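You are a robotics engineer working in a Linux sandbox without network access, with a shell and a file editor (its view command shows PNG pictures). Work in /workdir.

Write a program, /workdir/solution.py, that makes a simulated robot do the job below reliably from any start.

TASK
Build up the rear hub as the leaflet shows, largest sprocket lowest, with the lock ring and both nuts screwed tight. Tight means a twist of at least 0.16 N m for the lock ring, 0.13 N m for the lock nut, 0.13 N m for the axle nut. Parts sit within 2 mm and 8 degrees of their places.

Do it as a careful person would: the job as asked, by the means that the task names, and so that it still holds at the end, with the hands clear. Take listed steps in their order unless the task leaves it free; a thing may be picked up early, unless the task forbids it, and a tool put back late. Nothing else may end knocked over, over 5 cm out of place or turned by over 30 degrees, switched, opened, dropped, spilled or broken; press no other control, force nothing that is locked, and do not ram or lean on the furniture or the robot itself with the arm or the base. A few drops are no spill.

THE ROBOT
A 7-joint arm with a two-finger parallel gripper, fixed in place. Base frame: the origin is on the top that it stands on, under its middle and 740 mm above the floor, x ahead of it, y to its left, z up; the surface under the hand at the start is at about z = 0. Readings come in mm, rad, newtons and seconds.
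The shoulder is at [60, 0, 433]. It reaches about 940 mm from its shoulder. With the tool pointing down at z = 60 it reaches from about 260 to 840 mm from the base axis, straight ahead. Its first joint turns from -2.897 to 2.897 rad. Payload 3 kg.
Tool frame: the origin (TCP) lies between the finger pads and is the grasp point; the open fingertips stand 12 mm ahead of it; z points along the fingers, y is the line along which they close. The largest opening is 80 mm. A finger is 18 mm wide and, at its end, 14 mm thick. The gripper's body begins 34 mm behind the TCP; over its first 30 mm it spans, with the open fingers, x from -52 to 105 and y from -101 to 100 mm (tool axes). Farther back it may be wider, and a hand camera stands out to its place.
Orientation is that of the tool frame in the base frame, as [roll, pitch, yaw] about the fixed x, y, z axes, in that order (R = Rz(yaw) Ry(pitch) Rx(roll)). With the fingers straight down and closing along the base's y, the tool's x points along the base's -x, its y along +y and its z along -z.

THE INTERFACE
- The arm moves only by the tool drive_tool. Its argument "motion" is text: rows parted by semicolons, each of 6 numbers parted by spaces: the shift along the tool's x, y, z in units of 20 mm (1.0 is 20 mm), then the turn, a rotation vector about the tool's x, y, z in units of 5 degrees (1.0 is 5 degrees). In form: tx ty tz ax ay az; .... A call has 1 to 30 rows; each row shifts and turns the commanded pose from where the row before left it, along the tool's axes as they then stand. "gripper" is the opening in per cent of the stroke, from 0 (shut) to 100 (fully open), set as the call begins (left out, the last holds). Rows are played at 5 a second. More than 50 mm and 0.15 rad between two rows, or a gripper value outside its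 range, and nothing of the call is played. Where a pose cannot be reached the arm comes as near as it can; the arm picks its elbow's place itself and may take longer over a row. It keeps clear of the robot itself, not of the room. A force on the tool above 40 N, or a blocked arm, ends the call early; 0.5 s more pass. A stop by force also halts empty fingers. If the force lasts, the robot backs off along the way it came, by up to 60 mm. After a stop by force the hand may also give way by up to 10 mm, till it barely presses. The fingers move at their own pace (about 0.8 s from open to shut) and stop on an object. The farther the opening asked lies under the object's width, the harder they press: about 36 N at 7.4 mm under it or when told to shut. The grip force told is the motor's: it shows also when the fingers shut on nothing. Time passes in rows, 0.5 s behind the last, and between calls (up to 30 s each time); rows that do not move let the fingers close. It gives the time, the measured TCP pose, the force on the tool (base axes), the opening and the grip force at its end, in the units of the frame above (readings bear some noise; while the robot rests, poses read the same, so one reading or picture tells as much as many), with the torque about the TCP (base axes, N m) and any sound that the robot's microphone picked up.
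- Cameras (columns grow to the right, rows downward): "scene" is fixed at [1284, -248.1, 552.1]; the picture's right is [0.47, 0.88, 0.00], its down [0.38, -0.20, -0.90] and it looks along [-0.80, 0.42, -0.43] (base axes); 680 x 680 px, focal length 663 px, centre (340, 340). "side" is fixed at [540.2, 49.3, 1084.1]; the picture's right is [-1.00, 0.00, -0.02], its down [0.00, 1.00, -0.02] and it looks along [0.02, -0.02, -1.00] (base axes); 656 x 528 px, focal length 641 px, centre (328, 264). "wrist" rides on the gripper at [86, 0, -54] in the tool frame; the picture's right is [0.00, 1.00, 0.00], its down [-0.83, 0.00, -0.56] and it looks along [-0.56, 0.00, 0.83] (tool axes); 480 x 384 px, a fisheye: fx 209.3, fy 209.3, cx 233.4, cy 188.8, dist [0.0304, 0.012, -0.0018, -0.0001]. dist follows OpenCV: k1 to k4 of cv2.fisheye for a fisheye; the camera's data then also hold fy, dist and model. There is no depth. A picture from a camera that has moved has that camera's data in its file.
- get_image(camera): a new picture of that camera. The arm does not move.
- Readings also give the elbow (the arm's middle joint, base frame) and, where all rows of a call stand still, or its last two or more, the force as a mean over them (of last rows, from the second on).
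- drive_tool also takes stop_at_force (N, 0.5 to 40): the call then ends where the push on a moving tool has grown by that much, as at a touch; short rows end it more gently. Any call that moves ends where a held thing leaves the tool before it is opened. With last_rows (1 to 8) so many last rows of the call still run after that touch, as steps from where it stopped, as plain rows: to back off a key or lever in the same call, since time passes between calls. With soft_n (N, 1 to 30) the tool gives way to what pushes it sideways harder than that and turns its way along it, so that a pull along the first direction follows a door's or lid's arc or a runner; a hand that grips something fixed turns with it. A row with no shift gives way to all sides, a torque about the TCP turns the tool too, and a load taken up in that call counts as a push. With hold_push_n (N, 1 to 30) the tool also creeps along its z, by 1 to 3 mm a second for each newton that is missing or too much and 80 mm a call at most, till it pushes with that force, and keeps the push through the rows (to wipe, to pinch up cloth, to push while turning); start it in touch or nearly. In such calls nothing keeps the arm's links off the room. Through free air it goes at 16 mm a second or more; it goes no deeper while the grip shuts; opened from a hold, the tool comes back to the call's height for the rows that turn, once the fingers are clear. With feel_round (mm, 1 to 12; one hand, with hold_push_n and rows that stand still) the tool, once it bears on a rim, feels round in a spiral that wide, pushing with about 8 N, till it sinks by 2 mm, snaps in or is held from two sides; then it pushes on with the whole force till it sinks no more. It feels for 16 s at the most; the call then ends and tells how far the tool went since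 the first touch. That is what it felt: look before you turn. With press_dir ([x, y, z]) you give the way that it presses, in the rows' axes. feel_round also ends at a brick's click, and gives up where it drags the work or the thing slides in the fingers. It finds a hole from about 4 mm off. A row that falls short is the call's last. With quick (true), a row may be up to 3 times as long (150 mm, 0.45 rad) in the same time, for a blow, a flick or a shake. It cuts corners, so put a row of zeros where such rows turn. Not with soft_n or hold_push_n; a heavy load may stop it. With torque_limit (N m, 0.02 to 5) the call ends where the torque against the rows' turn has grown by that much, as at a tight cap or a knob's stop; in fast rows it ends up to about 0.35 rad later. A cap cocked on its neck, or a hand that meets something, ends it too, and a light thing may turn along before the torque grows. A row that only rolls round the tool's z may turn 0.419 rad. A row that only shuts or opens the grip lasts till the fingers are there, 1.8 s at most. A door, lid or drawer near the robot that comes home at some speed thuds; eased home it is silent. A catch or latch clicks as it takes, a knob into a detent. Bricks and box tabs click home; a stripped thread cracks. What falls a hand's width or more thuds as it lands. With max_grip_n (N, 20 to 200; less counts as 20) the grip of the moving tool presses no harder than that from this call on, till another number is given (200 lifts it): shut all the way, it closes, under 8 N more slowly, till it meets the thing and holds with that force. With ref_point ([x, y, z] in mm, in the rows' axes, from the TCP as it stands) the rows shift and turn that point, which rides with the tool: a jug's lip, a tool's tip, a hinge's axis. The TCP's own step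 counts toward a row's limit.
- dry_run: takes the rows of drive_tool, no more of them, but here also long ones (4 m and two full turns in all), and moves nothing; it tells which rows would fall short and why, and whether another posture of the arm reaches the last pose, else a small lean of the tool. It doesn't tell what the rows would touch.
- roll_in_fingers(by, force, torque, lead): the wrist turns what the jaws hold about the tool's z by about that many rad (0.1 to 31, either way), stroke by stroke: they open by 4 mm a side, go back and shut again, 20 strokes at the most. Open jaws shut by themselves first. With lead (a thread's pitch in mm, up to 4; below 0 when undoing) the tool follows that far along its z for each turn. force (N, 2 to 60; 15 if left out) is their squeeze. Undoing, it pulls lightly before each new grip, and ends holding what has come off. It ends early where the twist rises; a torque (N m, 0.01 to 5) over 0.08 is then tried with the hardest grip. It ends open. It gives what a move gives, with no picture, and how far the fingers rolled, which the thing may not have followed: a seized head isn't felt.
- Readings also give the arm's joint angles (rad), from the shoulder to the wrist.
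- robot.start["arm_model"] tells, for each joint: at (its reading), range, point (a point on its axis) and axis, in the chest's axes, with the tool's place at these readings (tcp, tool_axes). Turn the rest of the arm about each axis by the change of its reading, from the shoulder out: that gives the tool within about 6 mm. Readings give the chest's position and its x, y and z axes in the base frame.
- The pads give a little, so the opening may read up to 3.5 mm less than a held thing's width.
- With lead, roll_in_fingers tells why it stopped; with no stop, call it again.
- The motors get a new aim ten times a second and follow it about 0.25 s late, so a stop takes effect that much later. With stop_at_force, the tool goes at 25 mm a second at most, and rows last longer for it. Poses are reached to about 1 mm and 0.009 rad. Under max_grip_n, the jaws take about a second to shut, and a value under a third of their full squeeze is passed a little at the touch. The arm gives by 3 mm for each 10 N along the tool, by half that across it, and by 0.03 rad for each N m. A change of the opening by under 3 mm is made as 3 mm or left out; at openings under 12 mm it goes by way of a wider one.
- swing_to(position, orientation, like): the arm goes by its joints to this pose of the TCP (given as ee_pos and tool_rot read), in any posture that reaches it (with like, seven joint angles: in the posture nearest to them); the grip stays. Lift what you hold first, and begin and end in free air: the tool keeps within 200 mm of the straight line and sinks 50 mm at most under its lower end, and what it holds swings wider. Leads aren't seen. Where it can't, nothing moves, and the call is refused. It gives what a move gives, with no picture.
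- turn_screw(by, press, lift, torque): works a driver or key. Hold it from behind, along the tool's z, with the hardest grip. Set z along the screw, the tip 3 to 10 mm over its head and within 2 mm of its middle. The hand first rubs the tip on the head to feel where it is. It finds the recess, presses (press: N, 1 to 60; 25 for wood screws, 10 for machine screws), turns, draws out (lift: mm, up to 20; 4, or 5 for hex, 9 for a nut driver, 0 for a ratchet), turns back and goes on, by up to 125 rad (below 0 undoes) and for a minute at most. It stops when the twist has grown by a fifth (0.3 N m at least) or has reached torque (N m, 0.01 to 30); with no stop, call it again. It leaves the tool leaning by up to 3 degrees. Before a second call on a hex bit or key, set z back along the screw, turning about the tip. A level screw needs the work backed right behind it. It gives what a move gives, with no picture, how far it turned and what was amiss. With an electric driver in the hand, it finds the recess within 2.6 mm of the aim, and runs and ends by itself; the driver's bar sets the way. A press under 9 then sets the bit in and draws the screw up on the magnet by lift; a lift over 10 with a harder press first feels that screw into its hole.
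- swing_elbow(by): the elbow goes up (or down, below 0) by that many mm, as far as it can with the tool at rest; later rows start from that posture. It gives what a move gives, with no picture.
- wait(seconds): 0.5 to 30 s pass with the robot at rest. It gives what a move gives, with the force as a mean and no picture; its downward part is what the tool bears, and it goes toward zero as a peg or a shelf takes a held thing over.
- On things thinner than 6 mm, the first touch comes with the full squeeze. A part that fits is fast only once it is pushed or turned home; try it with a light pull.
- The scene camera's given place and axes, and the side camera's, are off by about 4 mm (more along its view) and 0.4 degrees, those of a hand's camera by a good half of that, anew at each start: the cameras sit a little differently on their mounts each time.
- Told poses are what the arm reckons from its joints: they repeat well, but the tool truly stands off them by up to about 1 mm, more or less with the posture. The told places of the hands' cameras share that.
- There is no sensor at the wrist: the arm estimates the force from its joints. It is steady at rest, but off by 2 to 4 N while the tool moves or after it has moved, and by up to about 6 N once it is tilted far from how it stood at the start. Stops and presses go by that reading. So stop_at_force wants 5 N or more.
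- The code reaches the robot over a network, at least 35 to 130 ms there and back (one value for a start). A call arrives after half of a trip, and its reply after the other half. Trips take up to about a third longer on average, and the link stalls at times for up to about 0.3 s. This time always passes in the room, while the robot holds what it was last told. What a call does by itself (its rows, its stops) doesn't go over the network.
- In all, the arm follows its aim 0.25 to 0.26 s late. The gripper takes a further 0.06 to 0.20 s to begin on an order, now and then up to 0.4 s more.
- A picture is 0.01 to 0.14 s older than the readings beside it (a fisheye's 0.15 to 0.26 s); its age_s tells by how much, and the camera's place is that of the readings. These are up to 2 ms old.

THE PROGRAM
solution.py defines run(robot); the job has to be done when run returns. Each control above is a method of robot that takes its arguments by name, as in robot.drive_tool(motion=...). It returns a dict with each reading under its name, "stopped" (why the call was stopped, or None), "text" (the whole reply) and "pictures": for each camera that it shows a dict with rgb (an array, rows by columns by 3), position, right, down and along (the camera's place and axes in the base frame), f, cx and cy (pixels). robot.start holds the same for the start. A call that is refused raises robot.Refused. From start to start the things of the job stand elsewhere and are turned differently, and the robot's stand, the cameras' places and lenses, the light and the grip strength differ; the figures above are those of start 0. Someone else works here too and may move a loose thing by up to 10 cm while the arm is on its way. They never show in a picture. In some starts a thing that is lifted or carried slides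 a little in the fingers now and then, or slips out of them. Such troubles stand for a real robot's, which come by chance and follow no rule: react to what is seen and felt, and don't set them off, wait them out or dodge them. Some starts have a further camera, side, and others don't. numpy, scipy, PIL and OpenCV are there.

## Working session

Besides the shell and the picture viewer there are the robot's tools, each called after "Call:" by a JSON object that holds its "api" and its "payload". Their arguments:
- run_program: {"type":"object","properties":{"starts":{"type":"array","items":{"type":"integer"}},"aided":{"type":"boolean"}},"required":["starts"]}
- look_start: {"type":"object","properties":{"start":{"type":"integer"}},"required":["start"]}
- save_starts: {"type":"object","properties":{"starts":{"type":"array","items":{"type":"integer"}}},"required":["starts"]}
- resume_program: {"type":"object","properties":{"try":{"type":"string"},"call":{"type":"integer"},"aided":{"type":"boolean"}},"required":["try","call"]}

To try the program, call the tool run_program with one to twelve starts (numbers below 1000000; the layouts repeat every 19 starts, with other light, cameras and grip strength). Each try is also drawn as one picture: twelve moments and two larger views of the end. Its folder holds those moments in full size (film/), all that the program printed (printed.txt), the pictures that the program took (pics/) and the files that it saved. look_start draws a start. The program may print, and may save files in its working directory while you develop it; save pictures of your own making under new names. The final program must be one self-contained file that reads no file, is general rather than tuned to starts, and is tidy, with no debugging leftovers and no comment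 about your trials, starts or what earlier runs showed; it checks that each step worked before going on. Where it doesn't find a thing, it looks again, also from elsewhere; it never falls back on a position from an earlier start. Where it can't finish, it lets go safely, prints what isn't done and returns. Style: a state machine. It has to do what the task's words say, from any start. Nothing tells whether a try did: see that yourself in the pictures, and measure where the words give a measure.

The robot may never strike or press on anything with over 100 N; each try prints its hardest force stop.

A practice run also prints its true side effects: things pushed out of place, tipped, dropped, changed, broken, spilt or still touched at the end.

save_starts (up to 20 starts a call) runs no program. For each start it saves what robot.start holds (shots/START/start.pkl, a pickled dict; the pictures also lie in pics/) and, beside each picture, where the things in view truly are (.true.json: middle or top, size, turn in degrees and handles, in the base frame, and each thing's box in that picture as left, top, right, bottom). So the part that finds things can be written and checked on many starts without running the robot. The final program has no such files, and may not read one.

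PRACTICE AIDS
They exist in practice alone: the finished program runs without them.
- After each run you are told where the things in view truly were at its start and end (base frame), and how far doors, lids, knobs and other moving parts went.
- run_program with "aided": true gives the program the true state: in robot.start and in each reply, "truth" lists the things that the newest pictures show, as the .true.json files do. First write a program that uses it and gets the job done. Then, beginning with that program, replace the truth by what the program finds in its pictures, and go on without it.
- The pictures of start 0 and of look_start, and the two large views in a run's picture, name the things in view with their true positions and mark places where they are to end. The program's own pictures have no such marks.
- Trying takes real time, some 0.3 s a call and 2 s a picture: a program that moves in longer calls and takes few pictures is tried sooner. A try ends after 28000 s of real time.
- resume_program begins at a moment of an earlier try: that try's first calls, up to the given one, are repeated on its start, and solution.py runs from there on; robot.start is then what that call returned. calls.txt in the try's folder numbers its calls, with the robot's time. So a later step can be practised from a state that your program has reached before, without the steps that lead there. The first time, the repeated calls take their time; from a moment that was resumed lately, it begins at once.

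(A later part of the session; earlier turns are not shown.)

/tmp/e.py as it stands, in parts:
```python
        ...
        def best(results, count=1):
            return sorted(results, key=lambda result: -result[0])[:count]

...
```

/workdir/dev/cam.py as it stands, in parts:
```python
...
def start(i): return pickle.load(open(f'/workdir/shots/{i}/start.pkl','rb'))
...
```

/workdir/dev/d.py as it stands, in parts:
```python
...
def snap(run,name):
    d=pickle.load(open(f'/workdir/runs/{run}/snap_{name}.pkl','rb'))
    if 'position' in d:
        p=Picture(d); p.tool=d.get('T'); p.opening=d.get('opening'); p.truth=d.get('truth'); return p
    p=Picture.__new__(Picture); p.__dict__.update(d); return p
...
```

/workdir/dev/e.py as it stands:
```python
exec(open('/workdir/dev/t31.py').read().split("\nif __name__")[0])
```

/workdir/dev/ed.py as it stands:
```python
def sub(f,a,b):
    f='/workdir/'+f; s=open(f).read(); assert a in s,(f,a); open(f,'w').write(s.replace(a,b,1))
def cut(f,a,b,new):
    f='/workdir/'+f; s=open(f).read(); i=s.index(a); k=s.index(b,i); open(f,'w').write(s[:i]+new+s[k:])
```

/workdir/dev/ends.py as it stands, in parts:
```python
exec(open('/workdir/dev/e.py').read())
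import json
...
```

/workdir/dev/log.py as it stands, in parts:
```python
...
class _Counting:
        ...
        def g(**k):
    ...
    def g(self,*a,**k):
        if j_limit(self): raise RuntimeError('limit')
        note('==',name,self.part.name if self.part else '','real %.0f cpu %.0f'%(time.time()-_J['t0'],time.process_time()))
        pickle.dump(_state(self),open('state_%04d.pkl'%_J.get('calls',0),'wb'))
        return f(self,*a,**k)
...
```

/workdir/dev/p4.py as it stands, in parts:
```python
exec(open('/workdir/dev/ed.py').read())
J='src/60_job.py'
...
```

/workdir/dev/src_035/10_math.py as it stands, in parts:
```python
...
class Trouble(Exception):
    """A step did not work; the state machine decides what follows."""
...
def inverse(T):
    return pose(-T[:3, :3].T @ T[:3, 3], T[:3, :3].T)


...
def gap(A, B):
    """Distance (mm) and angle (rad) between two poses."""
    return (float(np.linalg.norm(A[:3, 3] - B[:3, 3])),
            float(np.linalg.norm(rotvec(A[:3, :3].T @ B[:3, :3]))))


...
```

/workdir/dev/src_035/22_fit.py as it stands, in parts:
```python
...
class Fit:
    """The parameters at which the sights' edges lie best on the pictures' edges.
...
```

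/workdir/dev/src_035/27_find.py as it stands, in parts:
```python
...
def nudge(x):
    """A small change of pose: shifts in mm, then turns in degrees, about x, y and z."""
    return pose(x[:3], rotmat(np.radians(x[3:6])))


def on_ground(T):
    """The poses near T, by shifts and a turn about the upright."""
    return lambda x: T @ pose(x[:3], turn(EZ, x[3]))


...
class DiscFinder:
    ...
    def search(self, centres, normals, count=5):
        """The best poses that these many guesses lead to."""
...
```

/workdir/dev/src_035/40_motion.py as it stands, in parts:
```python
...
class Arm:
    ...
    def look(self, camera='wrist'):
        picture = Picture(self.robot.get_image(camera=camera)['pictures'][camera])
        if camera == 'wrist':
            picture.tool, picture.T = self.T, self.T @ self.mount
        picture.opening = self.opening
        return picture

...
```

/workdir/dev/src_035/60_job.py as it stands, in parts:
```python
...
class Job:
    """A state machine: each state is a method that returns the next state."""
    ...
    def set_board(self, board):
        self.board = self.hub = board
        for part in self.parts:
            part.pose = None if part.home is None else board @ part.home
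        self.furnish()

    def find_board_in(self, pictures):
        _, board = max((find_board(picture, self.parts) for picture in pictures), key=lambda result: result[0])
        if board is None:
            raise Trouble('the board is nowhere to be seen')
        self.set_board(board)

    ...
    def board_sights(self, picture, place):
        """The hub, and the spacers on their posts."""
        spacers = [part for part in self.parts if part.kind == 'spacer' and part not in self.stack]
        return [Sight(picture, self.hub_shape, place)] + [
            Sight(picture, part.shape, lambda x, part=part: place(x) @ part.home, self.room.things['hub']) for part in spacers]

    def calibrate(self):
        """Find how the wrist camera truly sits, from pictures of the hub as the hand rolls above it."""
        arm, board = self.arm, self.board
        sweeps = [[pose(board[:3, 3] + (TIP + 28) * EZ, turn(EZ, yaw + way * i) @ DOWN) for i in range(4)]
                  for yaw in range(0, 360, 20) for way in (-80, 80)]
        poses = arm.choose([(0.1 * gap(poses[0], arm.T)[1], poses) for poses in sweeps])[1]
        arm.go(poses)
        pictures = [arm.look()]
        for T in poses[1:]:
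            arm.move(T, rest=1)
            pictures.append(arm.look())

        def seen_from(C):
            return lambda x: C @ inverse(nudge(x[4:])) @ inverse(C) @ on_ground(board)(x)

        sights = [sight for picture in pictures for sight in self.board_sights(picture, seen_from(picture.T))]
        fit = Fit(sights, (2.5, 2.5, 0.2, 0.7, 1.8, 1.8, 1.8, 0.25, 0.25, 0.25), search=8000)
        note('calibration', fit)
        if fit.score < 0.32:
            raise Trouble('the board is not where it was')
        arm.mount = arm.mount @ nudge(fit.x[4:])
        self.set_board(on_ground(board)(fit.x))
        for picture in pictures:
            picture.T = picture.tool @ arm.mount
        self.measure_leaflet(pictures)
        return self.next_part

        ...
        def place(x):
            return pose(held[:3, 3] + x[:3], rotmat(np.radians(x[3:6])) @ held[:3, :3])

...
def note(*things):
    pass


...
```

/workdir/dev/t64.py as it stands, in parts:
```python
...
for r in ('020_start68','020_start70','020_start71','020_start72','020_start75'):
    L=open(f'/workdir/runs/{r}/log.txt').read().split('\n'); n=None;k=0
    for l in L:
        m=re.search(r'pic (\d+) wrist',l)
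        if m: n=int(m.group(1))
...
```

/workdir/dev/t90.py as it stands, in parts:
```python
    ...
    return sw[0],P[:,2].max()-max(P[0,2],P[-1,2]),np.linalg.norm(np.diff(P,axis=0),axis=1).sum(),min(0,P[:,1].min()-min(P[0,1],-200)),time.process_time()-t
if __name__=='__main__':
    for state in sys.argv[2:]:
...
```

```bash
cd /workdir && grep -v "settle\|  pic .*scene\|  pic .*side" runs/036_start145/log.txt | cut -c1-210 | head -130
```

```text
   0.0 c0 == survey  real 0 cpu 0 
   0.0 c2   pic 2 wrist  db [0. 0. 0.] 
   3.8 c5   pic 4 wrist  db [-0.11 -0.32 -0.47] 
   3.8 c5 board x[-3.79 -2.91  0.    1.49] score 0.47 sup 451  #1
   3.8 c5 == calibrate  real 6 cpu 3 
   7.6 c7   pic 5 wrist  db [-0.01 -0.05 -0.46] 
   9.4 c9   pic 6 wrist  db [ 0.05  0.19 -0.03] 
  11.1 c11   pic 7 wrist  db [-0.14  0.12 -0.33] 
  12.9 c13   pic 8 wrist  db [-0.05  0.16 -0.03] 
  12.9 c13 calibration x[-5.72  1.14  0.03 -0.22 -0.64 -1.32  2.51 -0.91  0.17  0.11] score 0.35 sup 1654  #2
  12.9 c13 leaflet x[-1.86 10.53  3.48  0.19] score 0.55 sup 259  #3
  12.9 c13 == next_part  real 16 cpu 6 
  12.9 c13 == fetch spoke guard real 16 cpu 6 
  12.9 c13 == pinch_plate spoke guard real 16 cpu 6 
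  24.1 c18   pic 9 wrist TRUE-guess [ 3.81  2.04 -0.03] z 71 yaw -180 (guess 179.8) tilt 90 db [-0.   -0.03 -0.2 ] 
  25.7 c20   pic 10 wrist TRUE-guess [ 3.81  2.04 -0.03] z 71 yaw -180 (guess 179.8) tilt 90 db [-0.  -0.1 -0.4] 
  25.7 c20 fit spoke guard of 1 [0.52] 
  30.3 c23 gripped 1.50 41.50 [-0.03 -0.06 56.55] 
  31.9 c24 == thread_plate spoke guard real 28 cpu 7 
  48.6 c32   pic 11 wrist TRUE-guess [-3.04 -3.87 -0.32] z 222 yaw 41 (guess 39.7) tilt 0 db [-0.27  0.32 -0.42] 
  50.0 c34   pic 12 wrist TRUE-guess [-2.84 -4.37  0.28] z 222 yaw 41 (guess 39.7) tilt 0 db [-0.07  0.22 -0.32] 
  50.0 c34 hub x[-0.66  3.38  0.01 -0.12] score 0.18 sup 221  #4
  50.0 c34 hub x[-6.57 -6.45  0.58 -0.37] score 0.59 sup 721  #5
  52.5 c36   pic 13 wrist TRUE-guess [-3.09 -4.13  0.02] z 169 yaw 41 (guess 39.6) tilt 0 db [ 0.23  0.06 -0.37] 
  52.5 c36 hub x[ 0.09 -0.26  0.78 -0.04] score 0.57 sup 1031  #6
  63.2 c41    -> False [  0.49   0.39 149.23] low 150 [-0.9, -7.3, 1.1] 
  69.0 c45 tap False 18.80 
  70.2 c46 == check_seat spoke guard real 69 cpu 14 
  70.2 c47   pic 14 wrist TRUE-guess [-3.09 -5.35 -0.78] z 128 yaw 40 (guess 179.4) tilt 0 db [-0.15  0.14 -0.33] 
  70.2 c47 hub x[ 0.2  -0.18  0.68 -0.18] score 0.59 sup 273  #7
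  70.2 c47 seat x[-0.15  0.41 -0.24 -0.25 -0.1  -0.01] score 0.66 sup 189 [0.66 0.65 0.35 0.26 0.19 0.11 0.15 0.15 0.15 0.19 0.19 0.25 0.23]  #8
  70.2 c47 == count_in spoke guard real 71 cpu 16 
  70.2 c47 == next_part spoke guard real 71 cpu 16 
  70.2 c47 == fetch 28 tooth sprocket real 71 cpu 16 
  70.2 c47 == pinch_plate 28 tooth sprocket real 71 cpu 16 
  80.9 c53   pic 15 wrist TRUE-guess [ 3.6   2.16 -0.35] z 67 yaw -180 (guess 179.8) tilt 90 db [ 0.29 -0.06 -0.47] 
  82.4 c55   pic 16 wrist TRUE-guess [ 3.6   2.16 -0.35] z 67 yaw -180 (guess 179.8) tilt 90 db [ 0.09 -0.28 -0.17] 
  82.4 c55 fit 28 tooth sprocket of 1 [0.43] 
  91.0 c60 gripped 1.50 42.10 [ 0.11 -0.09 52.69] 
  92.8 c61 == thread_plate 28 tooth sprocket real 83 cpu 17 
 104.0 c67   pic 17 wrist TRUE-guess [-6.22 -0.63  0.21] z 223 yaw -20 (guess -20.7) tilt 0 db [ 0.24 -0.19 -0.63] 
 105.3 c69   pic 18 wrist TRUE-guess [-6.02 -0.23  0.01] z 223 yaw -20 (guess -20.7) tilt 0 db [ 0.34  0.21 -0.52] 
 105.3 c69 hub x[-0.24  1.99  0.46  0.21] score 0.18 sup 130  #9
 105.3 c69 hub x[-2.9   5.72  0.47 -0.25] score 0.54 sup 385  #10
 107.8 c71   pic 19 wrist TRUE-guess [-6.33 -0.92  0.31] z 169 yaw -20 (guess -20.9) tilt 0 db [ 0.09 -0.08 -0.46] 
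 107.8 c71 hub x[-0.38 -0.47  0.67 -0.04] score 0.51 sup 598  #11
 115.7 c76     drive_tool stopped in row 7: the force on the tool changed by as much as was asked; the commanded pose now lies on the row's line, as far along as the tool got []  
 117.7 c76    -> True [  0.01  -0.44 155.93] low 150 [1.5, -5.7, -0.4] 
 123.8 c77    wiggle [ -0.43  -0.52 154.07] [-1.4, -5.6, -1.4] 1.50 
 125.2 c78    -> False [ -0.23  -0.82 149.87] low 150 [-0.3, -4.7, 0.1] 
 131.4 c82 tap False 19.10 
 132.6 c83 == check_seat 28 tooth sprocket real 139 cpu 21 
 132.6 c84   pic 20 wrist TRUE-guess [-6.11 -0.25 -0.57] z 130 yaw -20 (guess 178.9) tilt 0 db [ 0.41  0.02 -0.26] 
 132.6 c84 hub x[ 0.09 -0.48  0.19 -0.14] score 0.56 sup 249  #12
 132.6 c84 seat x[ 0.03  0.18 -0.12 -0.09  0.03  0.61] score 0.62 sup 106 [0.62 0.62 0.33 0.22 0.14 0.17 0.17 0.16 0.14 0.16 0.15 0.22]  #13
 132.6 c84 == count_in 28 tooth sprocket real 141 cpu 22 
 132.6 c84 == next_part 28 tooth sprocket real 141 cpu 22 
 132.6 c84 == fetch spacer 1 real 141 cpu 22 
 132.6 c84 == take_spacer spacer 1 real 141 cpu 22 
 150.6 c93   pic 21 wrist TRUE-guess [3.73 0.88 0.47] z 27 yaw 180 (guess 179.8) tilt 0 db [-0.08 -0.06 -0.33] 
 150.6 c93 fit spacer 1 of 1 [0.49] 
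 156.1 c96 gripped 39.80 42.10 [-2.55  0.1   5.06] 
 157.3 c97 == thread_ring spacer 1 real 162 cpu 25 
 171.3 c104   pic 22 wrist TRUE-guess [ 0.2  -1.06  0.45] z 223 yaw 179 (guess 178.9) tilt 0 db [-0.21 -0.16 -0.37] 
 172.7 c106   pic 23 wrist TRUE-guess [ 0.9  -0.76  0.85] z 223 yaw 179 (guess 178.9) tilt 0 db [ 0.29 -0.06 -0.17] 
 172.7 c106 fit spacer 1 of 1 [0.48] 
 172.7 c106 fit spacer 1 of 12 [0.77 0.77 0.76 0.76 0.51] 
 172.7 c106 held 0.77 [-1.3   2.78  6.96] [-1.41 -2.9   0.  ] 
 172.7 c106 hub x[5.84 1.43 0.16 0.  ] score 0.29 sup 113  #14
 172.7 c106 hub x[ 6.26  1.71  0.18 -0.01] score 0.30 sup 118  #15
 180.1 c108   pic 24 wrist TRUE-guess [ 0.05  1.81 -6.02] z 162 yaw 179 (guess 178.7) tilt 3 db [ 0.26  0.09 -0.09] 
 180.1 c108 fit spacer 1 of 1 [0.8] 
 180.1 c108 held 0.80 [0.02 0.04 0.34] [-0.29  0.28 -0.  ] 
 180.1 c108 hub x[ 0.25  0.59  0.11 -0.  ] score 0.26 sup 167  #16
 180.1 c108 hub x[ 0.23  0.78  0.15 -0.03] score 0.27 sup 168  #17
 191.1 c113    -> False [ -0.54   0.36 147.68] low 148.40 [0.3, -6.1, 3.3] 
 194.1 c115 == check_seat spacer 1 real 225 cpu 35 
 194.1 c116   pic 25 wrist TRUE-guess [ 0.1   1.16 -0.51] z 132 yaw 177 (guess 178.7) tilt 0 db [ 0.23 -0.09 -0.28] 
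 194.1 c116 hub x[ 0.47 -0.3   0.13 -0.06] score 0.26 sup 60  #18
 194.1 c116 hub x[-2.81  3.63  0.29 -0.01] score 0.30 sup 68  #19
 194.1 c116 seat x[ 0.52 -1.14 -2.08  6.81  6.61 -0.  ] score 0.57 sup 58 [0.5  0.57 0.41 0.42 0.42 0.4  0.16 0.19 0.17 0.18 0.17]  #20
 194.1 c116 == count_in spacer 1 real 227 cpu 36 
 194.1 c116 == next_part spacer 1 real 227 cpu 36 
 194.1 c116 == fetch 24 tooth sprocket real 227 cpu 36 
 194.1 c116 == pinch_plate 24 tooth sprocket real 227 cpu 36 
 205.7 c124   pic 26 wrist TRUE-guess [ 3.41  1.9  -0.28] z 59 yaw 180 (guess 179.8) tilt 90 db [ 0.1   0.09 -0.04] 
 207.3 c126   pic 27 wrist TRUE-guess [ 3.41  1.9  -0.28] z 59 yaw 180 (guess 179.8) tilt 90 db [ 0.2  -0.11 -0.34] 
 207.3 c126 fit 24 tooth sprocket of 1 [0.11] 
 207.3 c126 TROUBLE the 24 tooth sprocket is not where it was 
 207.3 c126 == recover 24 tooth sprocket real 237 cpu 37 
 212.8 c131   pic 28 wrist TRUE-guess [137.37   6.85 -76.14] z 59 yaw 180 (guess 178.7) tilt 90 db [ 0.18  0.1  -0.36] 
 212.8 c131 overview 0.48 [-0.38  4.63  0.  ] 
 212.8 c131 == locate 24 tooth sprocket real 243 cpu 37 
 212.8 c131 == search_disc 24 tooth sprocket real 243 cpu 37 
 217.8 c135   pic 29 wrist TRUE-guess [137.37   6.85 -76.14] z 59 yaw 180 (guess 178.7) tilt 90 db [-0.09 -0.22 -0.39] 
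 233.3 c145   pic 30 wrist TRUE-guess [137.37   6.85 -76.14] z 59 yaw 180 (guess 178.7) tilt 90 db [-0.21  0.13 -0.6 ] 
 235.0 c147   pic 31 wrist TRUE-guess [137.37   6.85 -76.14] z 59 yaw 180 (guess 178.7) tilt 90 db [ 0.12  0.49 -0.55] 
 235.0 c147 fit 24 tooth sprocket of 21 [0.27 0.25 0.24 0.24 0.24] 
 235.0 c147 fit 24 tooth sprocket of 7 [0.27 0.25 0.25 0.24 0.21] 
 235.0 c147 disc at 0.27 [-143.36   -9.04   61.38] tilt 90.76 
 235.0 c147 == search_disc 24 tooth sprocket real 268 cpu 48 
 247.4 c150   pic 32 wrist TRUE-guess [137.37   6.85 -76.14] z 59 yaw 180 (guess 178.7) tilt 90 db [ 0.12  0.28 -0.03] 
 253.0 c155   pic 33 wrist TRUE-guess [137.37   6.85 -76.14] z 59 yaw 180 (guess 178.7) tilt 90 db [ 0.32  0.02 -0.16] 
 258.1 c159   pic 34 wrist TRUE-guess [137.37   6.85 -76.14] z 59 yaw 180 (guess 178.7) tilt 90 db [ 0.53  0.27 -0.25] 
 260.6 c161   pic 35 wrist TRUE-guess [137.37   6.85 -76.14] z 59 yaw 180 (guess 178.7) tilt 90 db [ 0.28  0.04 -0.39] 
 260.6 c161 fit 24 tooth sprocket of 21 [0.28 0.28 0.27 0.27 0.26] 
 260.6 c161 fit 24 tooth sprocket of 7 [0.27 0.25 0.24 0.24 0.23] 
 260.6 c161 disc at 0.27 [-143.75   -7.57   61.38] tilt 88.34 
 260.6 c161 == search_disc 24 tooth sprocket real 296 cpu 61 
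 277.6 c163   pic 36 wrist TRUE-guess [137.37   6.85 -76.14] z 59 yaw 180 (guess 178.7) tilt 90 db [-0.08  0.05 -0.46] 
 281.6 c165   pic 37 wrist TRUE-guess [137.37   6.85 -76.14] z 59 yaw 180 (guess 178.7) tilt 90 db [ 0.34  0.01 -0.45] 
 283.6 c167   pic 38 wrist TRUE-guess [137.37   6.85 -76.14] z 59 yaw 180 (guess 178.7) tilt 90 db [-0.03  0.28 -0.49] 
 283.6 c167 fit 24 tooth sprocket of 35 [0.35 0.35 0.31 0.31 0.3 ] 
 283.6 c167 fit 24 tooth sprocket of 7 [0.35 0.3  0.27 0.27 0.23] 
 283.6 c167 disc at 0.35 [-137.98   -4.84   56.83] tilt 90.17 
 283.6 c167 == fetch 24 tooth sprocket real 316 cpu 72 
 283.6 c167 == pinch_plate 24 tooth sprocket real 316 cpu 72 
 302.4 c172   pic 39 wrist TRUE-guess [ 5.42 -0.95  2.14] z 59 yaw 180 (guess -178.1) tilt 90 db [ 0.11 -0.15 -0.2 ] 
 304.0 c174   pic 40 wrist TRUE-guess [ 5.42 -0.95  2.14] z 59 yaw 180 (guess -178.1) tilt 90 db [ 0.11  0.4  -0.4 ] 
 304.0 c174 fit 24 tooth sprocket of 1 [0.1] 
 304.0 c174 TROUBLE the 24 tooth sprocket is not where it was 
 304.0 c174 == recover 24 tooth sprocket real 325 cpu 73 
 309.6 c179   pic 41 wrist TRUE-guess [137.37   6.85 -76.14] z 59 yaw 180 (guess 178.7) tilt 90 db [ 0.14 -0.05 -0.13] 
 309.6 c179 overview 0.48 [-0.25  4.81 -0.  ] 
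 309.6 c179 == locate 24 tooth sprocket real 328 cpu 73 
 309.6 c179 == search_disc 24 tooth sprocket real 328 cpu 73 
 314.8 c183   pic 42 wrist TRUE-guess [137.37   6.85 -76.14] z 59 yaw 180 (guess 178.7) tilt 90 db [ 0.44  0.14 -0.42] 
 330.4 c193   pic 43 wrist TRUE-guess [137.37   6.85 -76.14] z 59 yaw 180 (guess 178.7) tilt 90 db [ 0.48  0.22 -0.18] 
 332.2 c195   pic 44 wrist TRUE-guess [137.37   6.85 -76.14] z 59 yaw 180 (guess 178.7) tilt 90 db [-0.79 -0.01 -0.26] 
 332.2 c195 fit 24 tooth sprocket of 21 [0.3  0.28 0.28 0.28 0.27] 
```

```bash
cd /workdir && python - <<'E'
import glob,re,numpy as np,os
rows=[]
for f in sorted(glob.glob('runs/*/log.txt')):
    t=open(f).read(); b=re.search(r' board x\[(.*?)\].*?score (\S+)',t); c=re.search(r' calibration x\[(.*?)\].*?score (\S+)',t)
    if b and c: rows.append((f.split('/')[1],np.array(b.group(1).split(),float),float(b.group(2)),np.array(c.group(1).split(),float),float(c.group(2)),os.path.exists(os.path.dirname(f)+'/snap_8.pkl')))
print(len(rows),sum(r[5] for r in rows),len({r[0].split('start')[1] for r in rows if r[5]}))
np.set_printoptions(precision=2,suppress=True,linewidth=200)
S=np.array([r[4] for r in rows]); X=np.array([r[3] for r in rows]); print('cal score pct',np.percentile(S,[0,2,5,10,25,50,90]))
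print('board score pct',np.percentile([r[2] for r in rows],[0,2,5,10,25,50,90]))
print('x mean',X.mean(0),'\nx std',X.std(0),'\nmax',np.abs(X).max(0))
seen=set()
for r in sorted(rows,key=lambda r:r[4])[:16]:
    if r[0].split('start')[1] in seen: continue
    seen.add(r[0].split('start')[1]); print(r[0],r[1],r[2],r[3],r[4])
E
du -sh runs; df -h /workdir | tail -1
```

```text
127 127 101
cal score pct [0.35 0.49 0.51 0.52 0.55 0.59 0.62]
board score pct [0.39 0.4  0.42 0.44 0.47 0.5  0.56]
x mean [-0.06 -0.23  0.   -0.18 -0.01  0.15  0.35 -0.08  0.11  0.04] 
x std [1.82 1.96 0.04 0.43 1.57 1.22 2.93 0.16 0.13 0.11] 
max [5.72 5.26 0.1  0.97 6.48 4.   9.57 0.91 0.41 0.3 ]
036_start145 [-3.79 -2.91  0.    1.49] 0.47 [-5.72  1.14  0.03 -0.22 -0.64 -1.32  2.51 -0.91  0.17  0.11] 0.35
022_start84 [ 6.31 -7.19 -0.    3.13] 0.39 [-2.46  4.59 -0.07 -0.4  -6.48  0.86 -6.56  0.06  0.17  0.28] 0.42
020_start64 [-4.12 -2.85  0.    1.55] 0.43 [-2.57 -2.59  0.05  0.22  0.24  0.09  4.4  -0.24 -0.03 -0.03] 0.49
023_start93 [-2.36 -6.26 -0.    1.92] 0.45 [ 1.7  -1.04 -0.01 -0.49  1.55  0.65 -1.17 -0.19  0.11 -0.09] 0.49
023_start89 [-0.56 -4.49  0.    1.67] 0.47 [ 2.48 -2.01 -0.   -0.06  2.98 -1.51 -1.   -0.22  0.03 -0.08] 0.5
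029_start110 [ 2.97 -2.47  0.    0.59] 0.42 [ 1.21  0.46  0.02 -0.79 -0.42  0.13  2.22 -0.16  0.23  0.03] 0.5
016_start21 [ 2.24 -0.6   0.   -0.98] 0.41 [ 1.09  2.51  0.06  0.82  2.43 -0.13  4.12  0.12 -0.04 -0.05] 0.51
016_start24 [-2.97 -4.88  0.    1.16] 0.47 [-2.07 -3.11  0.06  0.08  0.06  0.75  4.42 -0.1   0.16  0.11] 0.51
020_start72 [ 2.3  -1.79  0.    0.63] 0.41 [-2.59  2.92  0.03 -0.82  3.06 -2.1   0.85  0.16  0.08 -0.17] 0.52
022_start82 [-3.04 -3.28 -0.    1.39] 0.48 [ 1.29  0.9  -0.01 -0.05 -2.76 -1.02 -1.25  0.01  0.28  0.27] 0.52
029_start105 [-2.23  0.44  0.   -0.35] 0.47 [-2.51  0.46  0.02  0.04  1.03  1.34  1.96 -0.01  0.15  0.07] 0.52
033_start141 [-1.66 -3.92 -0.    1.84] 0.48 [ 1.33 -2.78  0.02 -0.01  0.96  1.2   2.25  0.11  0.32  0.13] 0.52
015_start28 [ 4.12 -2.01  0.    0.83] 0.44 [-0.43 -0.14  0.01 -0.82 -0.03 -0.66  0.14  0.04  0.01 -0.14] 0.53
12G	runs
/dev/vda        252G   14G   68G  17% /
```

```bash
cd /workdir && cat > dev/t93.py <<'E'
exec(open('/workdir/dev/e.py').read())
import time
def cal_set(r):
    t=open(f'/workdir/runs/{r}/log.txt').read(); head=t[:t.index(' calibration x')]
    nums=[int(n) for n in re.findall(r'pic (\d+) wrist',head)][-4:]
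    c=re.search(r' calibration x\[(.*?)\].*?score (\S+)',t)
    pics=[snap(r,n) for n in nums]
    class R: start=cam.start(int(r.split('start')[1])%19)
    j=Job(R); j.set_board(pics[0].board)
    return j,pics,np.array(c.group(1).split(),float),float(c.group(2))
def sights_of(j,pics,board):
    def seen_from(C): return lambda x: C@inverse(nudge(x[4:]))@inverse(C)@on_ground(board)(x)
    return [s for p in pics for s in j.board_sights(p,seen_from(p.T))]
def hard(n=14):
    rows={}
    for f in sorted(glob.glob('/workdir/runs/*/log.txt')):
        c=re.search(r' calibration x\[(.*?)\].*?score (\S+)',open(f).read())
        if c: rows[f.split('start')[1].split('/')[0]]=(np.linalg.norm(np.array(c.group(1).split(),float)/(2.5,2.5,0.2,0.7,1.8,1.8,1.8,.25,.25,.25)),f.split('/')[-2])
    return [r for _,r in sorted(rows.values())[::-1][:n]]
if __name__=='__main__':
    for r in hard()[int(sys.argv[1])::2]:
        j,pics,x0,s0=cal_set(r); S=sights_of(j,pics,j.board); out=[]; t=time.time(); best=None
        for spread in ((2.5,2.5,0.2,0.7,1.8,1.8,1.8,.25,.25,.25),(3.5,3.5,0.2,0.8,2.5,2.5,4.5,.25,.25,.25)):
            fits=[Fit(S,spread,search=8000) for _ in range(3)]
            out.append(np.array([f.score for f in fits])); best=max(fits+[best]*(best is not None),key=lambda f:f.score)
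        print(r,s0,*out,'%.0fs'%(time.time()-t),'\n    ',x0,'\n    ',best.x,flush=True)
E
export OMP_NUM_THREADS=1 OPENBLAS_NUM_THREADS=1; (python dev/t93.py 0 > /tmp/o0 2>&1 &  python dev/t93.py 1 > /tmp/o1 2>&1; wait); cat /tmp/o0 /tmp/o1
```

```text
Traceback (most recent call last):
  File "/workdir/dev/t93.py", line 22, in <module>
    j,pics,x0,s0=cal_set(r); S=sights_of(j,pics,j.board); out=[]; t=time.time(); best=None
                 ~~~~~~~^^^
  File "/workdir/dev/t93.py", line 9, in cal_set
    j=Job(R); j.set_board(pics[0].board)
  File "/workdir/src/60_job.py", line 20, in __init__
    self.mishaps = (Trouble, robot.Refused, ValueError, IndexError)
                             ^^^^^^^^^^^^^
AttributeError: type object 'R' has no attribute 'Refused'
Traceback (most recent call last):
  File "/workdir/dev/t93.py", line 22, in <module>
    j,pics,x0,s0=cal_set(r); S=sights_of(j,pics,j.board); out=[]; t=time.time(); best=None
                 ~~~~~~~^^^
  File "/workdir/dev/t93.py", line 9, in cal_set
    j=Job(R); j.set_board(pics[0].board)
  File "/workdir/src/60_job.py", line 20, in __init__
    self.mishaps = (Trouble, robot.Refused, ValueError, IndexError)
                             ^^^^^^^^^^^^^
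AttributeError: type object 'R' has no attribute 'Refused'
```

```bash
cd /workdir && sed -i 's/class R: start=/class R: Refused=Exception; start=/' dev/t93.py dev/t31.py dev/t14.py; export OMP_NUM_THREADS=1 OPENBLAS_NUM_THREADS=1; (python dev/t93.py 0 > /tmp/o0 2>&1 &  python dev/t93.py 1 > /tmp/o1 2>&1; wait); cat /tmp/o0 /tmp/o1
```

```text
022_start84 0.42 [0.42 0.42 0.42] [0.42 0.42 0.42] 8s 
     [-2.46  4.59 -0.07 -0.4  -6.48  0.86 -6.56  0.06  0.17  0.28] 
     [-2.49  4.61 -0.02 -0.24 -6.54  1.01 -6.85  0.09  0.19  0.22]
030_start116 0.58 [0.58 0.58 0.58] [0.58 0.58 0.58] 7s 
     [ 5.63 -1.83  0.07  0.07 -1.52  1.43  7.64 -0.13 -0.07  0.06] 
     [ 5.62 -1.83  0.01  0.09 -1.55  1.43  7.75 -0.12 -0.05  0.04]
036_start145 0.35 [0.36 0.34 0.35] [0.6 0.6 0.6] 7s 
     [-5.72  1.14  0.03 -0.22 -0.64 -1.32  2.51 -0.91  0.17  0.11] 
     [-9.11  0.   -0.   -0.13 -0.95  3.41  8.63 -0.09  0.22  0.13]
015_start26 0.54 [0.54 0.54 0.54] [0.54 0.54 0.54] 7s 
     [-3.69 -5.26  0.04  0.16  0.13  3.16  4.84 -0.16  0.12  0.12] 
     [-3.69 -5.26  0.03  0.16  0.14  3.18  4.88 -0.15  0.12  0.12]
023_start90 0.62 [0.62 0.62 0.62] [0.62 0.62 0.62] 7s 
     [ 2.76 -1.44  0.08  0.62 -1.2  -0.45  6.27 -0.31 -0.07  0.04] 
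     [ 2.76 -1.44  0.08  0.62 -1.2  -0.45  6.26 -0.31 -0.07  0.03]
020_start58 0.65 [0.65 0.65 0.65] [0.65 0.65 0.65] 7s 
     [-0.97 -0.85 -0.06 -0.57 -1.56 -0.06 -5.77 -0.17  0.11  0.03] 
     [-0.97 -0.85 -0.06 -0.57 -1.56 -0.06 -5.77 -0.16  0.11  0.03]
032_start132 0.63 [0.63 0.63 0.63] [0.63 0.63 0.63] 7s 
     [ 4.98  0.48  0.02 -0.57 -0.25  2.77  3.6  -0.19  0.04 -0.04] 
     [ 4.98  0.48 -0.   -0.59 -0.23  2.78  3.64 -0.18  0.03 -0.03]
020_start71 0.61 [0.61 0.61 0.61] [0.61 0.61 0.61] 8s 
     [-1.69  2.72 -0.1  -0.19  2.34 -0.6  -9.57 -0.05  0.15 -0.06] 
     [-1.68  2.72 -0.02 -0.23  2.4  -0.58 -9.71 -0.07  0.13 -0.03]
030_start126 0.55 [0.55 0.55 0.55] [0.55 0.55 0.55] 8s 
     [-4.22 -3.08  0.07 -0.24  2.28  0.48  7.08 -0.11  0.23  0.02] 
     [-4.22 -3.08  0.07 -0.24  2.28  0.47  7.07 -0.11  0.23  0.02]
029_start111 0.62 [0.62 0.62 0.62] [0.61 0.61 0.61] 7s 
     [ 1.94  2.02 -0.07 -0.48 -0.01 -0.07 -7.51  0.07  0.01 -0.05] 
     [ 1.94  2.02 -0.07 -0.48 -0.01 -0.07 -7.51  0.07  0.01 -0.05]
029_start107 0.63 [0.63 0.63 0.63] [0.63 0.63 0.63] 7s 
     [-3.54 -3.27 -0.07  0.52  3.7   4.   -3.04 -0.15 -0.06 -0.09] 
     [-3.54 -3.27 -0.03  0.49  3.75  4.03 -3.08 -0.15 -0.08 -0.06]
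018_start40 0.58 [0.58 0.58 0.58] [0.58 0.58 0.58] 7s 
     [-0.34  1.85  0.08 -0.69  1.94 -2.76  5.57 -0.06  0.04 -0.1 ] 
     [-0.34  1.85  0.02 -0.73  2.01 -2.8   5.63 -0.06  0.01 -0.07]
020_start75 0.6 [0.6 0.6 0.6] [0.6 0.6 0.6] 7s 
     [-0.9   3.25  0.06  0.38  3.31 -1.85  4.21  0.12  0.02 -0.07] 
     [-0.9   3.25  0.01  0.34  3.37 -1.87  4.27  0.12 -0.01 -0.04]
023_start94 0.55 [0.55 0.55 0.55] [0.55 0.55 0.55] 7s 
     [-4.2  -1.08 -0.04  0.51 -0.56 -1.92 -4.18  0.23 -0.14  0.  ] 
     [-4.2  -1.09 -0.01  0.54 -0.58 -1.94 -4.25  0.22 -0.13 -0.01]
```

```bash
cd /workdir && cat > /tmp/p.py <<'E'
exec(open('/workdir/dev/ed.py').read())
J='src/60_job.py'
cut(J,'''        def seen_from(C):''','''        arm.mount = arm.mount @ nudge(fit.x[4:])''','''        fit = self.fit_mount(pictures)
        note('calibration', fit)
        if fit.score < max(0.32, 0.45 - 0.04 * self.setbacks):
            raise Trouble('the pictures of the board do not agree')
''')
sub(J,'''            pictures.append(arm.look())

        fit = self.fit_mount''','''            pictures.append(arm.look())
        fit = self.fit_mount''')
sub(J,'''    def calibrate(self):''','''    def fit_mount(self, pictures):
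        """The board's shifts and turn, then the wrist camera's on its mount; the search widens until the pictures agree well."""
        def seen_from(C):
            return lambda x: C @ inverse(nudge(x[4:])) @ inverse(C) @ on_ground(self.board)(x)

        sights = [sight for picture in pictures for sight in self.board_sights(picture, seen_from(picture.T))]
        fits = []
        for size in (1, 1.5, 1.5, 2, 2, 2.5):
            spread = np.multiply((3, 3, 0, 0.7, 2, 2, 3.5, 0, 0, 0), size) + (0, 0, 0.2, 0, 0, 0, 0, 0.25, 0.25, 0.25)
            fits.append(Fit(sights, spread, search=12000))
            if fits[-1].score > 0.52:
                break
        return max(fits, key=lambda fit: fit.score)

    def calibrate(self):''')
E
python /tmp/p.py; sed -n '/def fit_mount/,/def measure_leaflet/p' src/60_job.py; cat > dev/t94.py <<'E'
exec(open('/workdir/dev/t93.py').read().split("if __name__=='__main__':\n    for r in hard")[0])
rng=np.random.default_rng(int(sys.argv[1]))
runs=sorted(os.path.dirname(f).split('/')[-1] for f in glob.glob('/workdir/runs/0[23]*/log.txt') if ' calibration x' in open(f).read())
for r in ['036_start145','022_start84'][int(sys.argv[1]):][:1]+list(rng.choice(runs,17,replace=False)):
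    j,pics,x0,s0=cal_set(r); b0=j.board; good=j.fit_mount(pics); truth=on_ground(b0)(good.x)
    survey=snap(r,pics[0].n-1); Ts=[p.T@nudge(good.x[4:]) for p in pics+[survey]]; out=[]
    for k in range(3):
        e=rng.normal(0,(3.2,2.6,6,.25,.25,.25))
        for p,T in zip(pics+[survey],Ts): p.T=T@nudge(e)
        j.find_board_in([survey]); f=Fit(j.board_sights(survey,on_ground(j.board)),(7,7,0.01,2),search=5000); j.set_board(f.sights[0].place(f.x))
        t=time.time(); g=j.fit_mount(pics); err=gap(on_ground(j.board)(g.x),truth)[0]
        out.append('%s%.2f/%.2f err %.1f %.0fs%s'%('',f.score,g.score,err,time.time()-t,' BAD %s'%e[:3] if err>0.5 else ''))
    print(r,'%.2f'%good.score,' | '.join(out),flush=True)
E
export OMP_NUM_THREADS=1 OPENBLAS_NUM_THREADS=1; (python dev/t94.py 0 > /tmp/o0 2>&1 &  python dev/t94.py 1 > /tmp/o1 2>&1; wait); cat /tmp/o0 /tmp/o1
```

```text
    def fit_mount(self, pictures):
        """The board's shifts and turn, then the wrist camera's on its mount; the search widens until the pictures agree well."""
        def seen_from(C):
            return lambda x: C @ inverse(nudge(x[4:])) @ inverse(C) @ on_ground(self.board)(x)

        sights = [sight for picture in pictures for sight in self.board_sights(picture, seen_from(picture.T))]
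        fits = []
        for size in (1, 1.5, 1.5, 2, 2, 2.5):
            spread = np.multiply((3, 3, 0, 0.7, 2, 2, 3.5, 0, 0, 0), size) + (0, 0, 0.2, 0, 0, 0, 0, 0.25, 0.25, 0.25)
            fits.append(Fit(sights, spread, search=12000))
            if fits[-1].score > 0.52:
                break
        return max(fits, key=lambda fit: fit.score)

    def calibrate(self):
        """Find how the wrist camera truly sits, from pictures of the hub as the hand rolls above it."""
        arm, board = self.arm, self.board
        sweeps = [[pose(board[:3, 3] + (TIP + 28) * EZ, turn(EZ, yaw + way * i) @ DOWN) for i in range(4)]
                  for yaw in range(0, 360, 20) for way in (-80, 80)]
        poses = arm.choose([(0.1 * gap(poses[0], arm.T)[1], poses) for poses in sweeps])[1]
        arm.go(poses)
        pictures = [arm.look()]
        for T in poses[1:]:
            arm.move(T, rest=1)
            pictures.append(arm.look())
        fit = self.fit_mount(pictures)
        note('calibration', fit)
        if fit.score < max(0.32, 0.45 - 0.04 * self.setbacks):
            raise Trouble('the pictures of the board do not agree')
        arm.mount = arm.mount @ nudge(fit.x[4:])
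        self.set_board(on_ground(board)(fit.x))
        for picture in pictures:
            picture.T = picture.tool @ arm.mount
        self.measure_leaflet(pictures)
        return self.next_part

    def measure_leaflet(self, pictures):
036_start145 0.60 0.48/0.60 err 0.0 1s | 0.53/0.59 err 0.0 1s | 0.53/0.60 err 0.0 1s
029_start110 0.50 0.42/0.50 err 0.0 8s | 0.41/0.50 err 0.0 8s | 0.40/0.50 err 0.0 8s
029_start102 0.64 0.51/0.64 err 0.0 1s | 0.51/0.63 err 0.0 1s | 0.48/0.63 err 0.0 1s
020_start65 0.60 0.48/0.60 err 0.0 1s | 0.41/0.60 err 0.0 1s | 0.48/0.60 err 0.0 1s
020_start61 0.62 0.44/0.61 err 0.0 1s | 0.57/0.61 err 0.0 1s | 0.50/0.62 err 0.0 1s
030_start122 0.58 0.46/0.58 err 0.0 1s | 0.47/0.58 err 0.0 1s | 0.47/0.58 err 0.0 1s
033_start133 0.60 0.48/0.60 err 0.0 1s | 0.45/0.60 err 0.0 1s | 0.38/0.60 err 0.1 1s
029_start106 0.58 0.54/0.58 err 0.0 1s | 0.53/0.58 err 0.0 1s | 0.54/0.58 err 0.0 1s
022_start85 0.63 0.50/0.63 err 0.0 1s | 0.50/0.63 err 0.0 1s | 0.52/0.63 err 0.0 1s
020_start58 0.65 0.48/0.65 err 0.0 1s | 0.41/0.65 err 0.0 1s | 0.51/0.65 err 0.0 1s
030_start115 0.63 0.48/0.63 err 0.0 1s | 0.49/0.64 err 0.0 1s | 0.36/0.63 err 0.0 3s
030_start129 0.59 0.46/0.59 err 0.0 1s | 0.45/0.58 err 0.0 1s | 0.43/0.59 err 0.0 1s
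032_start132 0.63 0.46/0.63 err 0.0 1s | 0.51/0.63 err 0.0 1s | 0.33/0.63 err 0.0 1s
030_start116 0.58 0.43/0.58 err 0.0 1s | 0.31/0.58 err 0.1 1s | 0.48/0.58 err 0.0 2s
022_start82 0.52 0.46/0.53 err 0.0 2s | 0.46/0.53 err 0.0 1s | 0.45/0.53 err 0.0 1s
034_start136 0.62 0.48/0.61 err 0.0 1s | 0.49/0.62 err 0.0 1s | 0.45/0.62 err 0.0 1s
022_start76 0.62 0.50/0.62 err 0.0 1s | 0.42/0.62 err 0.0 1s | 0.47/0.62 err 0.0 1s
032_start134 0.56 0.46/0.57 err 0.0 1s | 0.37/0.56 err 0.0 1s | 0.40/0.56 err 0.0 1s
022_start84 0.42 0.44/0.42 err 0.0 7s | 0.40/0.43 err 0.0 8s | 0.34/0.43 err 0.0 9s
033_start131 0.56 0.40/0.56 err 0.0 1s | 0.44/0.56 err 0.0 1s | 0.45/0.56 err 0.0 1s
034_start137 0.58 0.47/0.58 err 0.0 1s | 0.52/0.58 err 0.0 1s | 0.49/0.58 err 0.0 1s
020_start61 0.62 0.50/0.62 err 0.0 1s | 0.57/0.61 err 0.0 1s | 0.56/0.61 err 0.0 1s
032_start132 0.63 0.54/0.63 err 0.0 1s | 0.52/0.63 err 0.0 1s | 0.50/0.63 err 0.0 1s
034_start141 0.53 0.49/0.53 err 0.0 1s | 0.50/0.53 err 0.0 1s | 0.40/0.54 err 0.1 1s
022_start84 0.42 0.41/0.42 err 0.0 9s | 0.43/0.42 err 0.0 8s | 0.39/0.43 err 0.0 8s
029_start100 0.58 0.55/0.58 err 0.0 1s | 0.53/0.58 err 0.0 1s | 0.51/0.58 err 0.0 1s
032_start138 0.61 0.55/0.61 err 0.0 1s | 0.57/0.61 err 0.0 1s | 0.45/0.61 err 0.0 1s
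030_start118 0.56 0.52/0.56 err 0.0 3s | 0.50/0.56 err 0.0 1s | 0.32/0.56 err 0.0 5s
022_start82 0.52 0.43/0.53 err 0.0 1s | 0.46/0.52 err 0.0 1s | 0.47/0.53 err 0.0 1s
020_start74 0.60 0.53/0.60 err 0.0 1s | 0.51/0.60 err 0.0 1s | 0.52/0.60 err 0.0 1s
032_start139 0.60 0.52/0.59 err 0.0 1s | 0.57/0.59 err 0.0 1s | 0.47/0.60 err 0.0 1s
030_start124 0.60 0.48/0.60 err 0.0 1s | 0.55/0.60 err 0.0 1s | 0.44/0.60 err 0.0 1s
022_start85 0.63 0.50/0.63 err 0.0 1s | 0.51/0.63 err 0.0 1s | 0.51/0.63 err 0.0 1s
023_start94 0.55 0.46/0.55 err 0.0 1s | 0.44/0.55 err 0.0 1s | 0.46/0.55 err 0.0 1s
029_start101 0.54 0.50/0.54 err 0.0 1s | 0.50/0.53 err 0.0 1s | 0.40/0.53 err 0.0 1s
022_start87 0.62 0.49/0.63 err 0.0 1s | 0.57/0.62 err 0.0 1s | 0.44/0.62 err 0.0 1s
```

```bash
cd /workdir && python dev/tidy.py && wc solution.py && diff solution.py dev/solution_035.py
```

```text
unused arg diameter_grip _part
2453 lines; longest 135
  2452  15670 125466 solution.py
1417,1430d1416
<     def fit_mount(self, pictures):
<         """The board's shifts and turn, then the wrist camera's on its mount; the search widens until the pictures agree well."""
<         def seen_from(C):
<             return lambda x: C @ inverse(nudge(x[4:])) @ inverse(C) @ on_ground(self.board)(x)
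< 
<         sights = [sight for picture in pictures for sight in self.board_sights(picture, seen_from(picture.T))]
<         fits = []
<         for size in (1, 1.5, 1.5, 2, 2, 2.5):
<             spread = np.multiply((3, 3, 0, 0.7, 2, 2, 3.5, 0, 0, 0), size) + (0, 0, 0.2, 0, 0, 0, 0, 0.25, 0.25, 0.25)
<             fits.append(Fit(sights, spread, search=12000))
<             if fits[-1].score > 0.52:
<                 break
<         return max(fits, key=lambda fit: fit.score)
< 
1442,1444c1428,1435
<         fit = self.fit_mount(pictures)
<         if fit.score < max(0.32, 0.45 - 0.04 * self.setbacks):
<             raise Trouble('the pictures of the board do not agree')
---
> 
>         def seen_from(C):
>             return lambda x: C @ inverse(nudge(x[4:])) @ inverse(C) @ on_ground(board)(x)
> 
>         sights = [sight for picture in pictures for sight in self.board_sights(picture, seen_from(picture.T))]
>         fit = Fit(sights, (2.5, 2.5, 0.2, 0.7, 1.8, 1.8, 1.8, 0.25, 0.25, 0.25), search=8000)
>         if fit.score < 0.32:
>             raise Trouble('the board is not where it was')
```

```bash
cd /workdir && cp solution.py dev/solution_037.py && cp -r src dev/src_037 && sed -n 1,60p solution.py && sed -n 1405,1470p solution.py
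```

```text
"""Builds up the rear hub as the leaflet shows.

The job is a state machine (class Job). It finds the board, the hub and each part by fitting their edges to wrist pictures,
threads the parts on in the leaflet's order, screws the lock ring and the nuts tight, and looks at each part on its seat
before it goes on. A step that fails raises Trouble; the part is then looked for and taken anew.
Lengths are in mm, angles in degrees unless they say otherwise, and poses are 4 x 4 matrices.
"""
import functools
import itertools

import cv2
import numpy as np
from scipy import ndimage
from scipy.spatial.transform import Rotation

EX, EY, EZ = np.eye(3)
RNG = np.random.default_rng(1)


class Trouble(Exception):
    """A step did not work; the state machine decides what follows."""


# ---------------------------------------------------------------- geometry

def unit(v):
    v = np.asarray(v, float)
    return v / np.maximum(np.linalg.norm(v, axis=-1, keepdims=True), 1e-12)


def turn(axis, degrees):
    return Rotation.from_rotvec(unit(axis) * np.radians(degrees)).as_matrix()


def rotvec(R):
    return Rotation.from_matrix(R).as_rotvec()


def rotmat(v):
    return Rotation.from_rotvec(v).as_matrix()


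DOWN = np.diag([-1.0, 1.0, -1.0])


def heading(degrees):
    a = np.radians(degrees)
    return np.stack([np.cos(a), np.sin(a), 0 * a], -1)


def angle_between(a, b):
    return float(np.degrees(np.arccos(np.clip(unit(a) @ unit(b), -1, 1))))


def axes(z, x=None):
    """A rotation with the given z axis and its x axis as near to x as can be."""
    z = unit(z)
    if x is None:
        x = EX if abs(z[0]) < 0.9 else EY
    x = unit(x - z * (z @ x))
        fit = Fit(self.board_sights(picture, on_ground(self.board)), (7, 7, 0.01, 2), search=5000)
        if fit.score < 0.27:
            raise Trouble('the board can not be made out')
        self.set_board(fit.sights[0].place(fit.x))
        return self.calibrate

    def board_sights(self, picture, place):
        """The hub, and the spacers on their posts."""
        spacers = [part for part in self.parts if part.kind == 'spacer' and part not in self.stack]
        return [Sight(picture, self.hub_shape, place)] + [
            Sight(picture, part.shape, lambda x, part=part: place(x) @ part.home, self.room.things['hub']) for part in spacers]

    def fit_mount(self, pictures):
        """The board's shifts and turn, then the wrist camera's on its mount; the search widens until the pictures agree well."""
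        def seen_from(C):
            return lambda x: C @ inverse(nudge(x[4:])) @ inverse(C) @ on_ground(self.board)(x)

        sights = [sight for picture in pictures for sight in self.board_sights(picture, seen_from(picture.T))]
        fits = []
        for size in (1, 1.5, 1.5, 2, 2, 2.5):
            spread = np.multiply((3, 3, 0, 0.7, 2, 2, 3.5, 0, 0, 0), size) + (0, 0, 0.2, 0, 0, 0, 0, 0.25, 0.25, 0.25)
            fits.append(Fit(sights, spread, search=12000))
            if fits[-1].score > 0.52:
                break
        return max(fits, key=lambda fit: fit.score)

    def calibrate(self):
        """Find how the wrist camera truly sits, from pictures of the hub as the hand rolls above it."""
        arm, board = self.arm, self.board
        sweeps = [[pose(board[:3, 3] + (TIP + 28) * EZ, turn(EZ, yaw + way * i) @ DOWN) for i in range(4)]
                  for yaw in range(0, 360, 20) for way in (-80, 80)]
        poses = arm.choose([(0.1 * gap(poses[0], arm.T)[1], poses) for poses in sweeps])[1]
        arm.go(poses)
        pictures = [arm.look()]
        for T in poses[1:]:
            arm.move(T, rest=1)
            pictures.append(arm.look())
        fit = self.fit_mount(pictures)
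        if fit.score < max(0.32, 0.45 - 0.04 * self.setbacks):
            raise Trouble('the pictures of the board do not agree')
        arm.mount = arm.mount @ nudge(fit.x[4:])
        self.set_board(on_ground(board)(fit.x))
        for picture in pictures:
            picture.T = picture.tool @ arm.mount
        self.measure_leaflet(pictures)
        return self.next_part

    def measure_leaflet(self, pictures):
        """Where the leaflet can't be made out, the arm keeps well away from it."""
        sights = [Sight(picture, leaflet_shape(), lambda x: self.board @ leaflet_pose(x), self.room.things['hub'])
                  for picture in pictures]
        fit = max((Fit(sights, (8, 6, 1.5, 0.7), (0, y, yaw, 0), most=200) for y in (-20, -7, 7, 20) for yaw in (-6, -2, 2, 6)),
                  key=lambda fit: fit.score)
        if fit.score > 0.62:
            self.leaflet = leaflet_pose(fit.x)
            self.furnish()

    def next_part(self):
        if self.parts[-1] in self.stack:
            return None
        self.part = [part for part in self.parts if part not in self.stack][0]
        self.steps = self.setbacks = self.presses = self.grabs = self.scans = self.misses = self.width = 0
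        self.last = self.part.pose
        return self.fetch

    def stands_in_slot(self, T):
```

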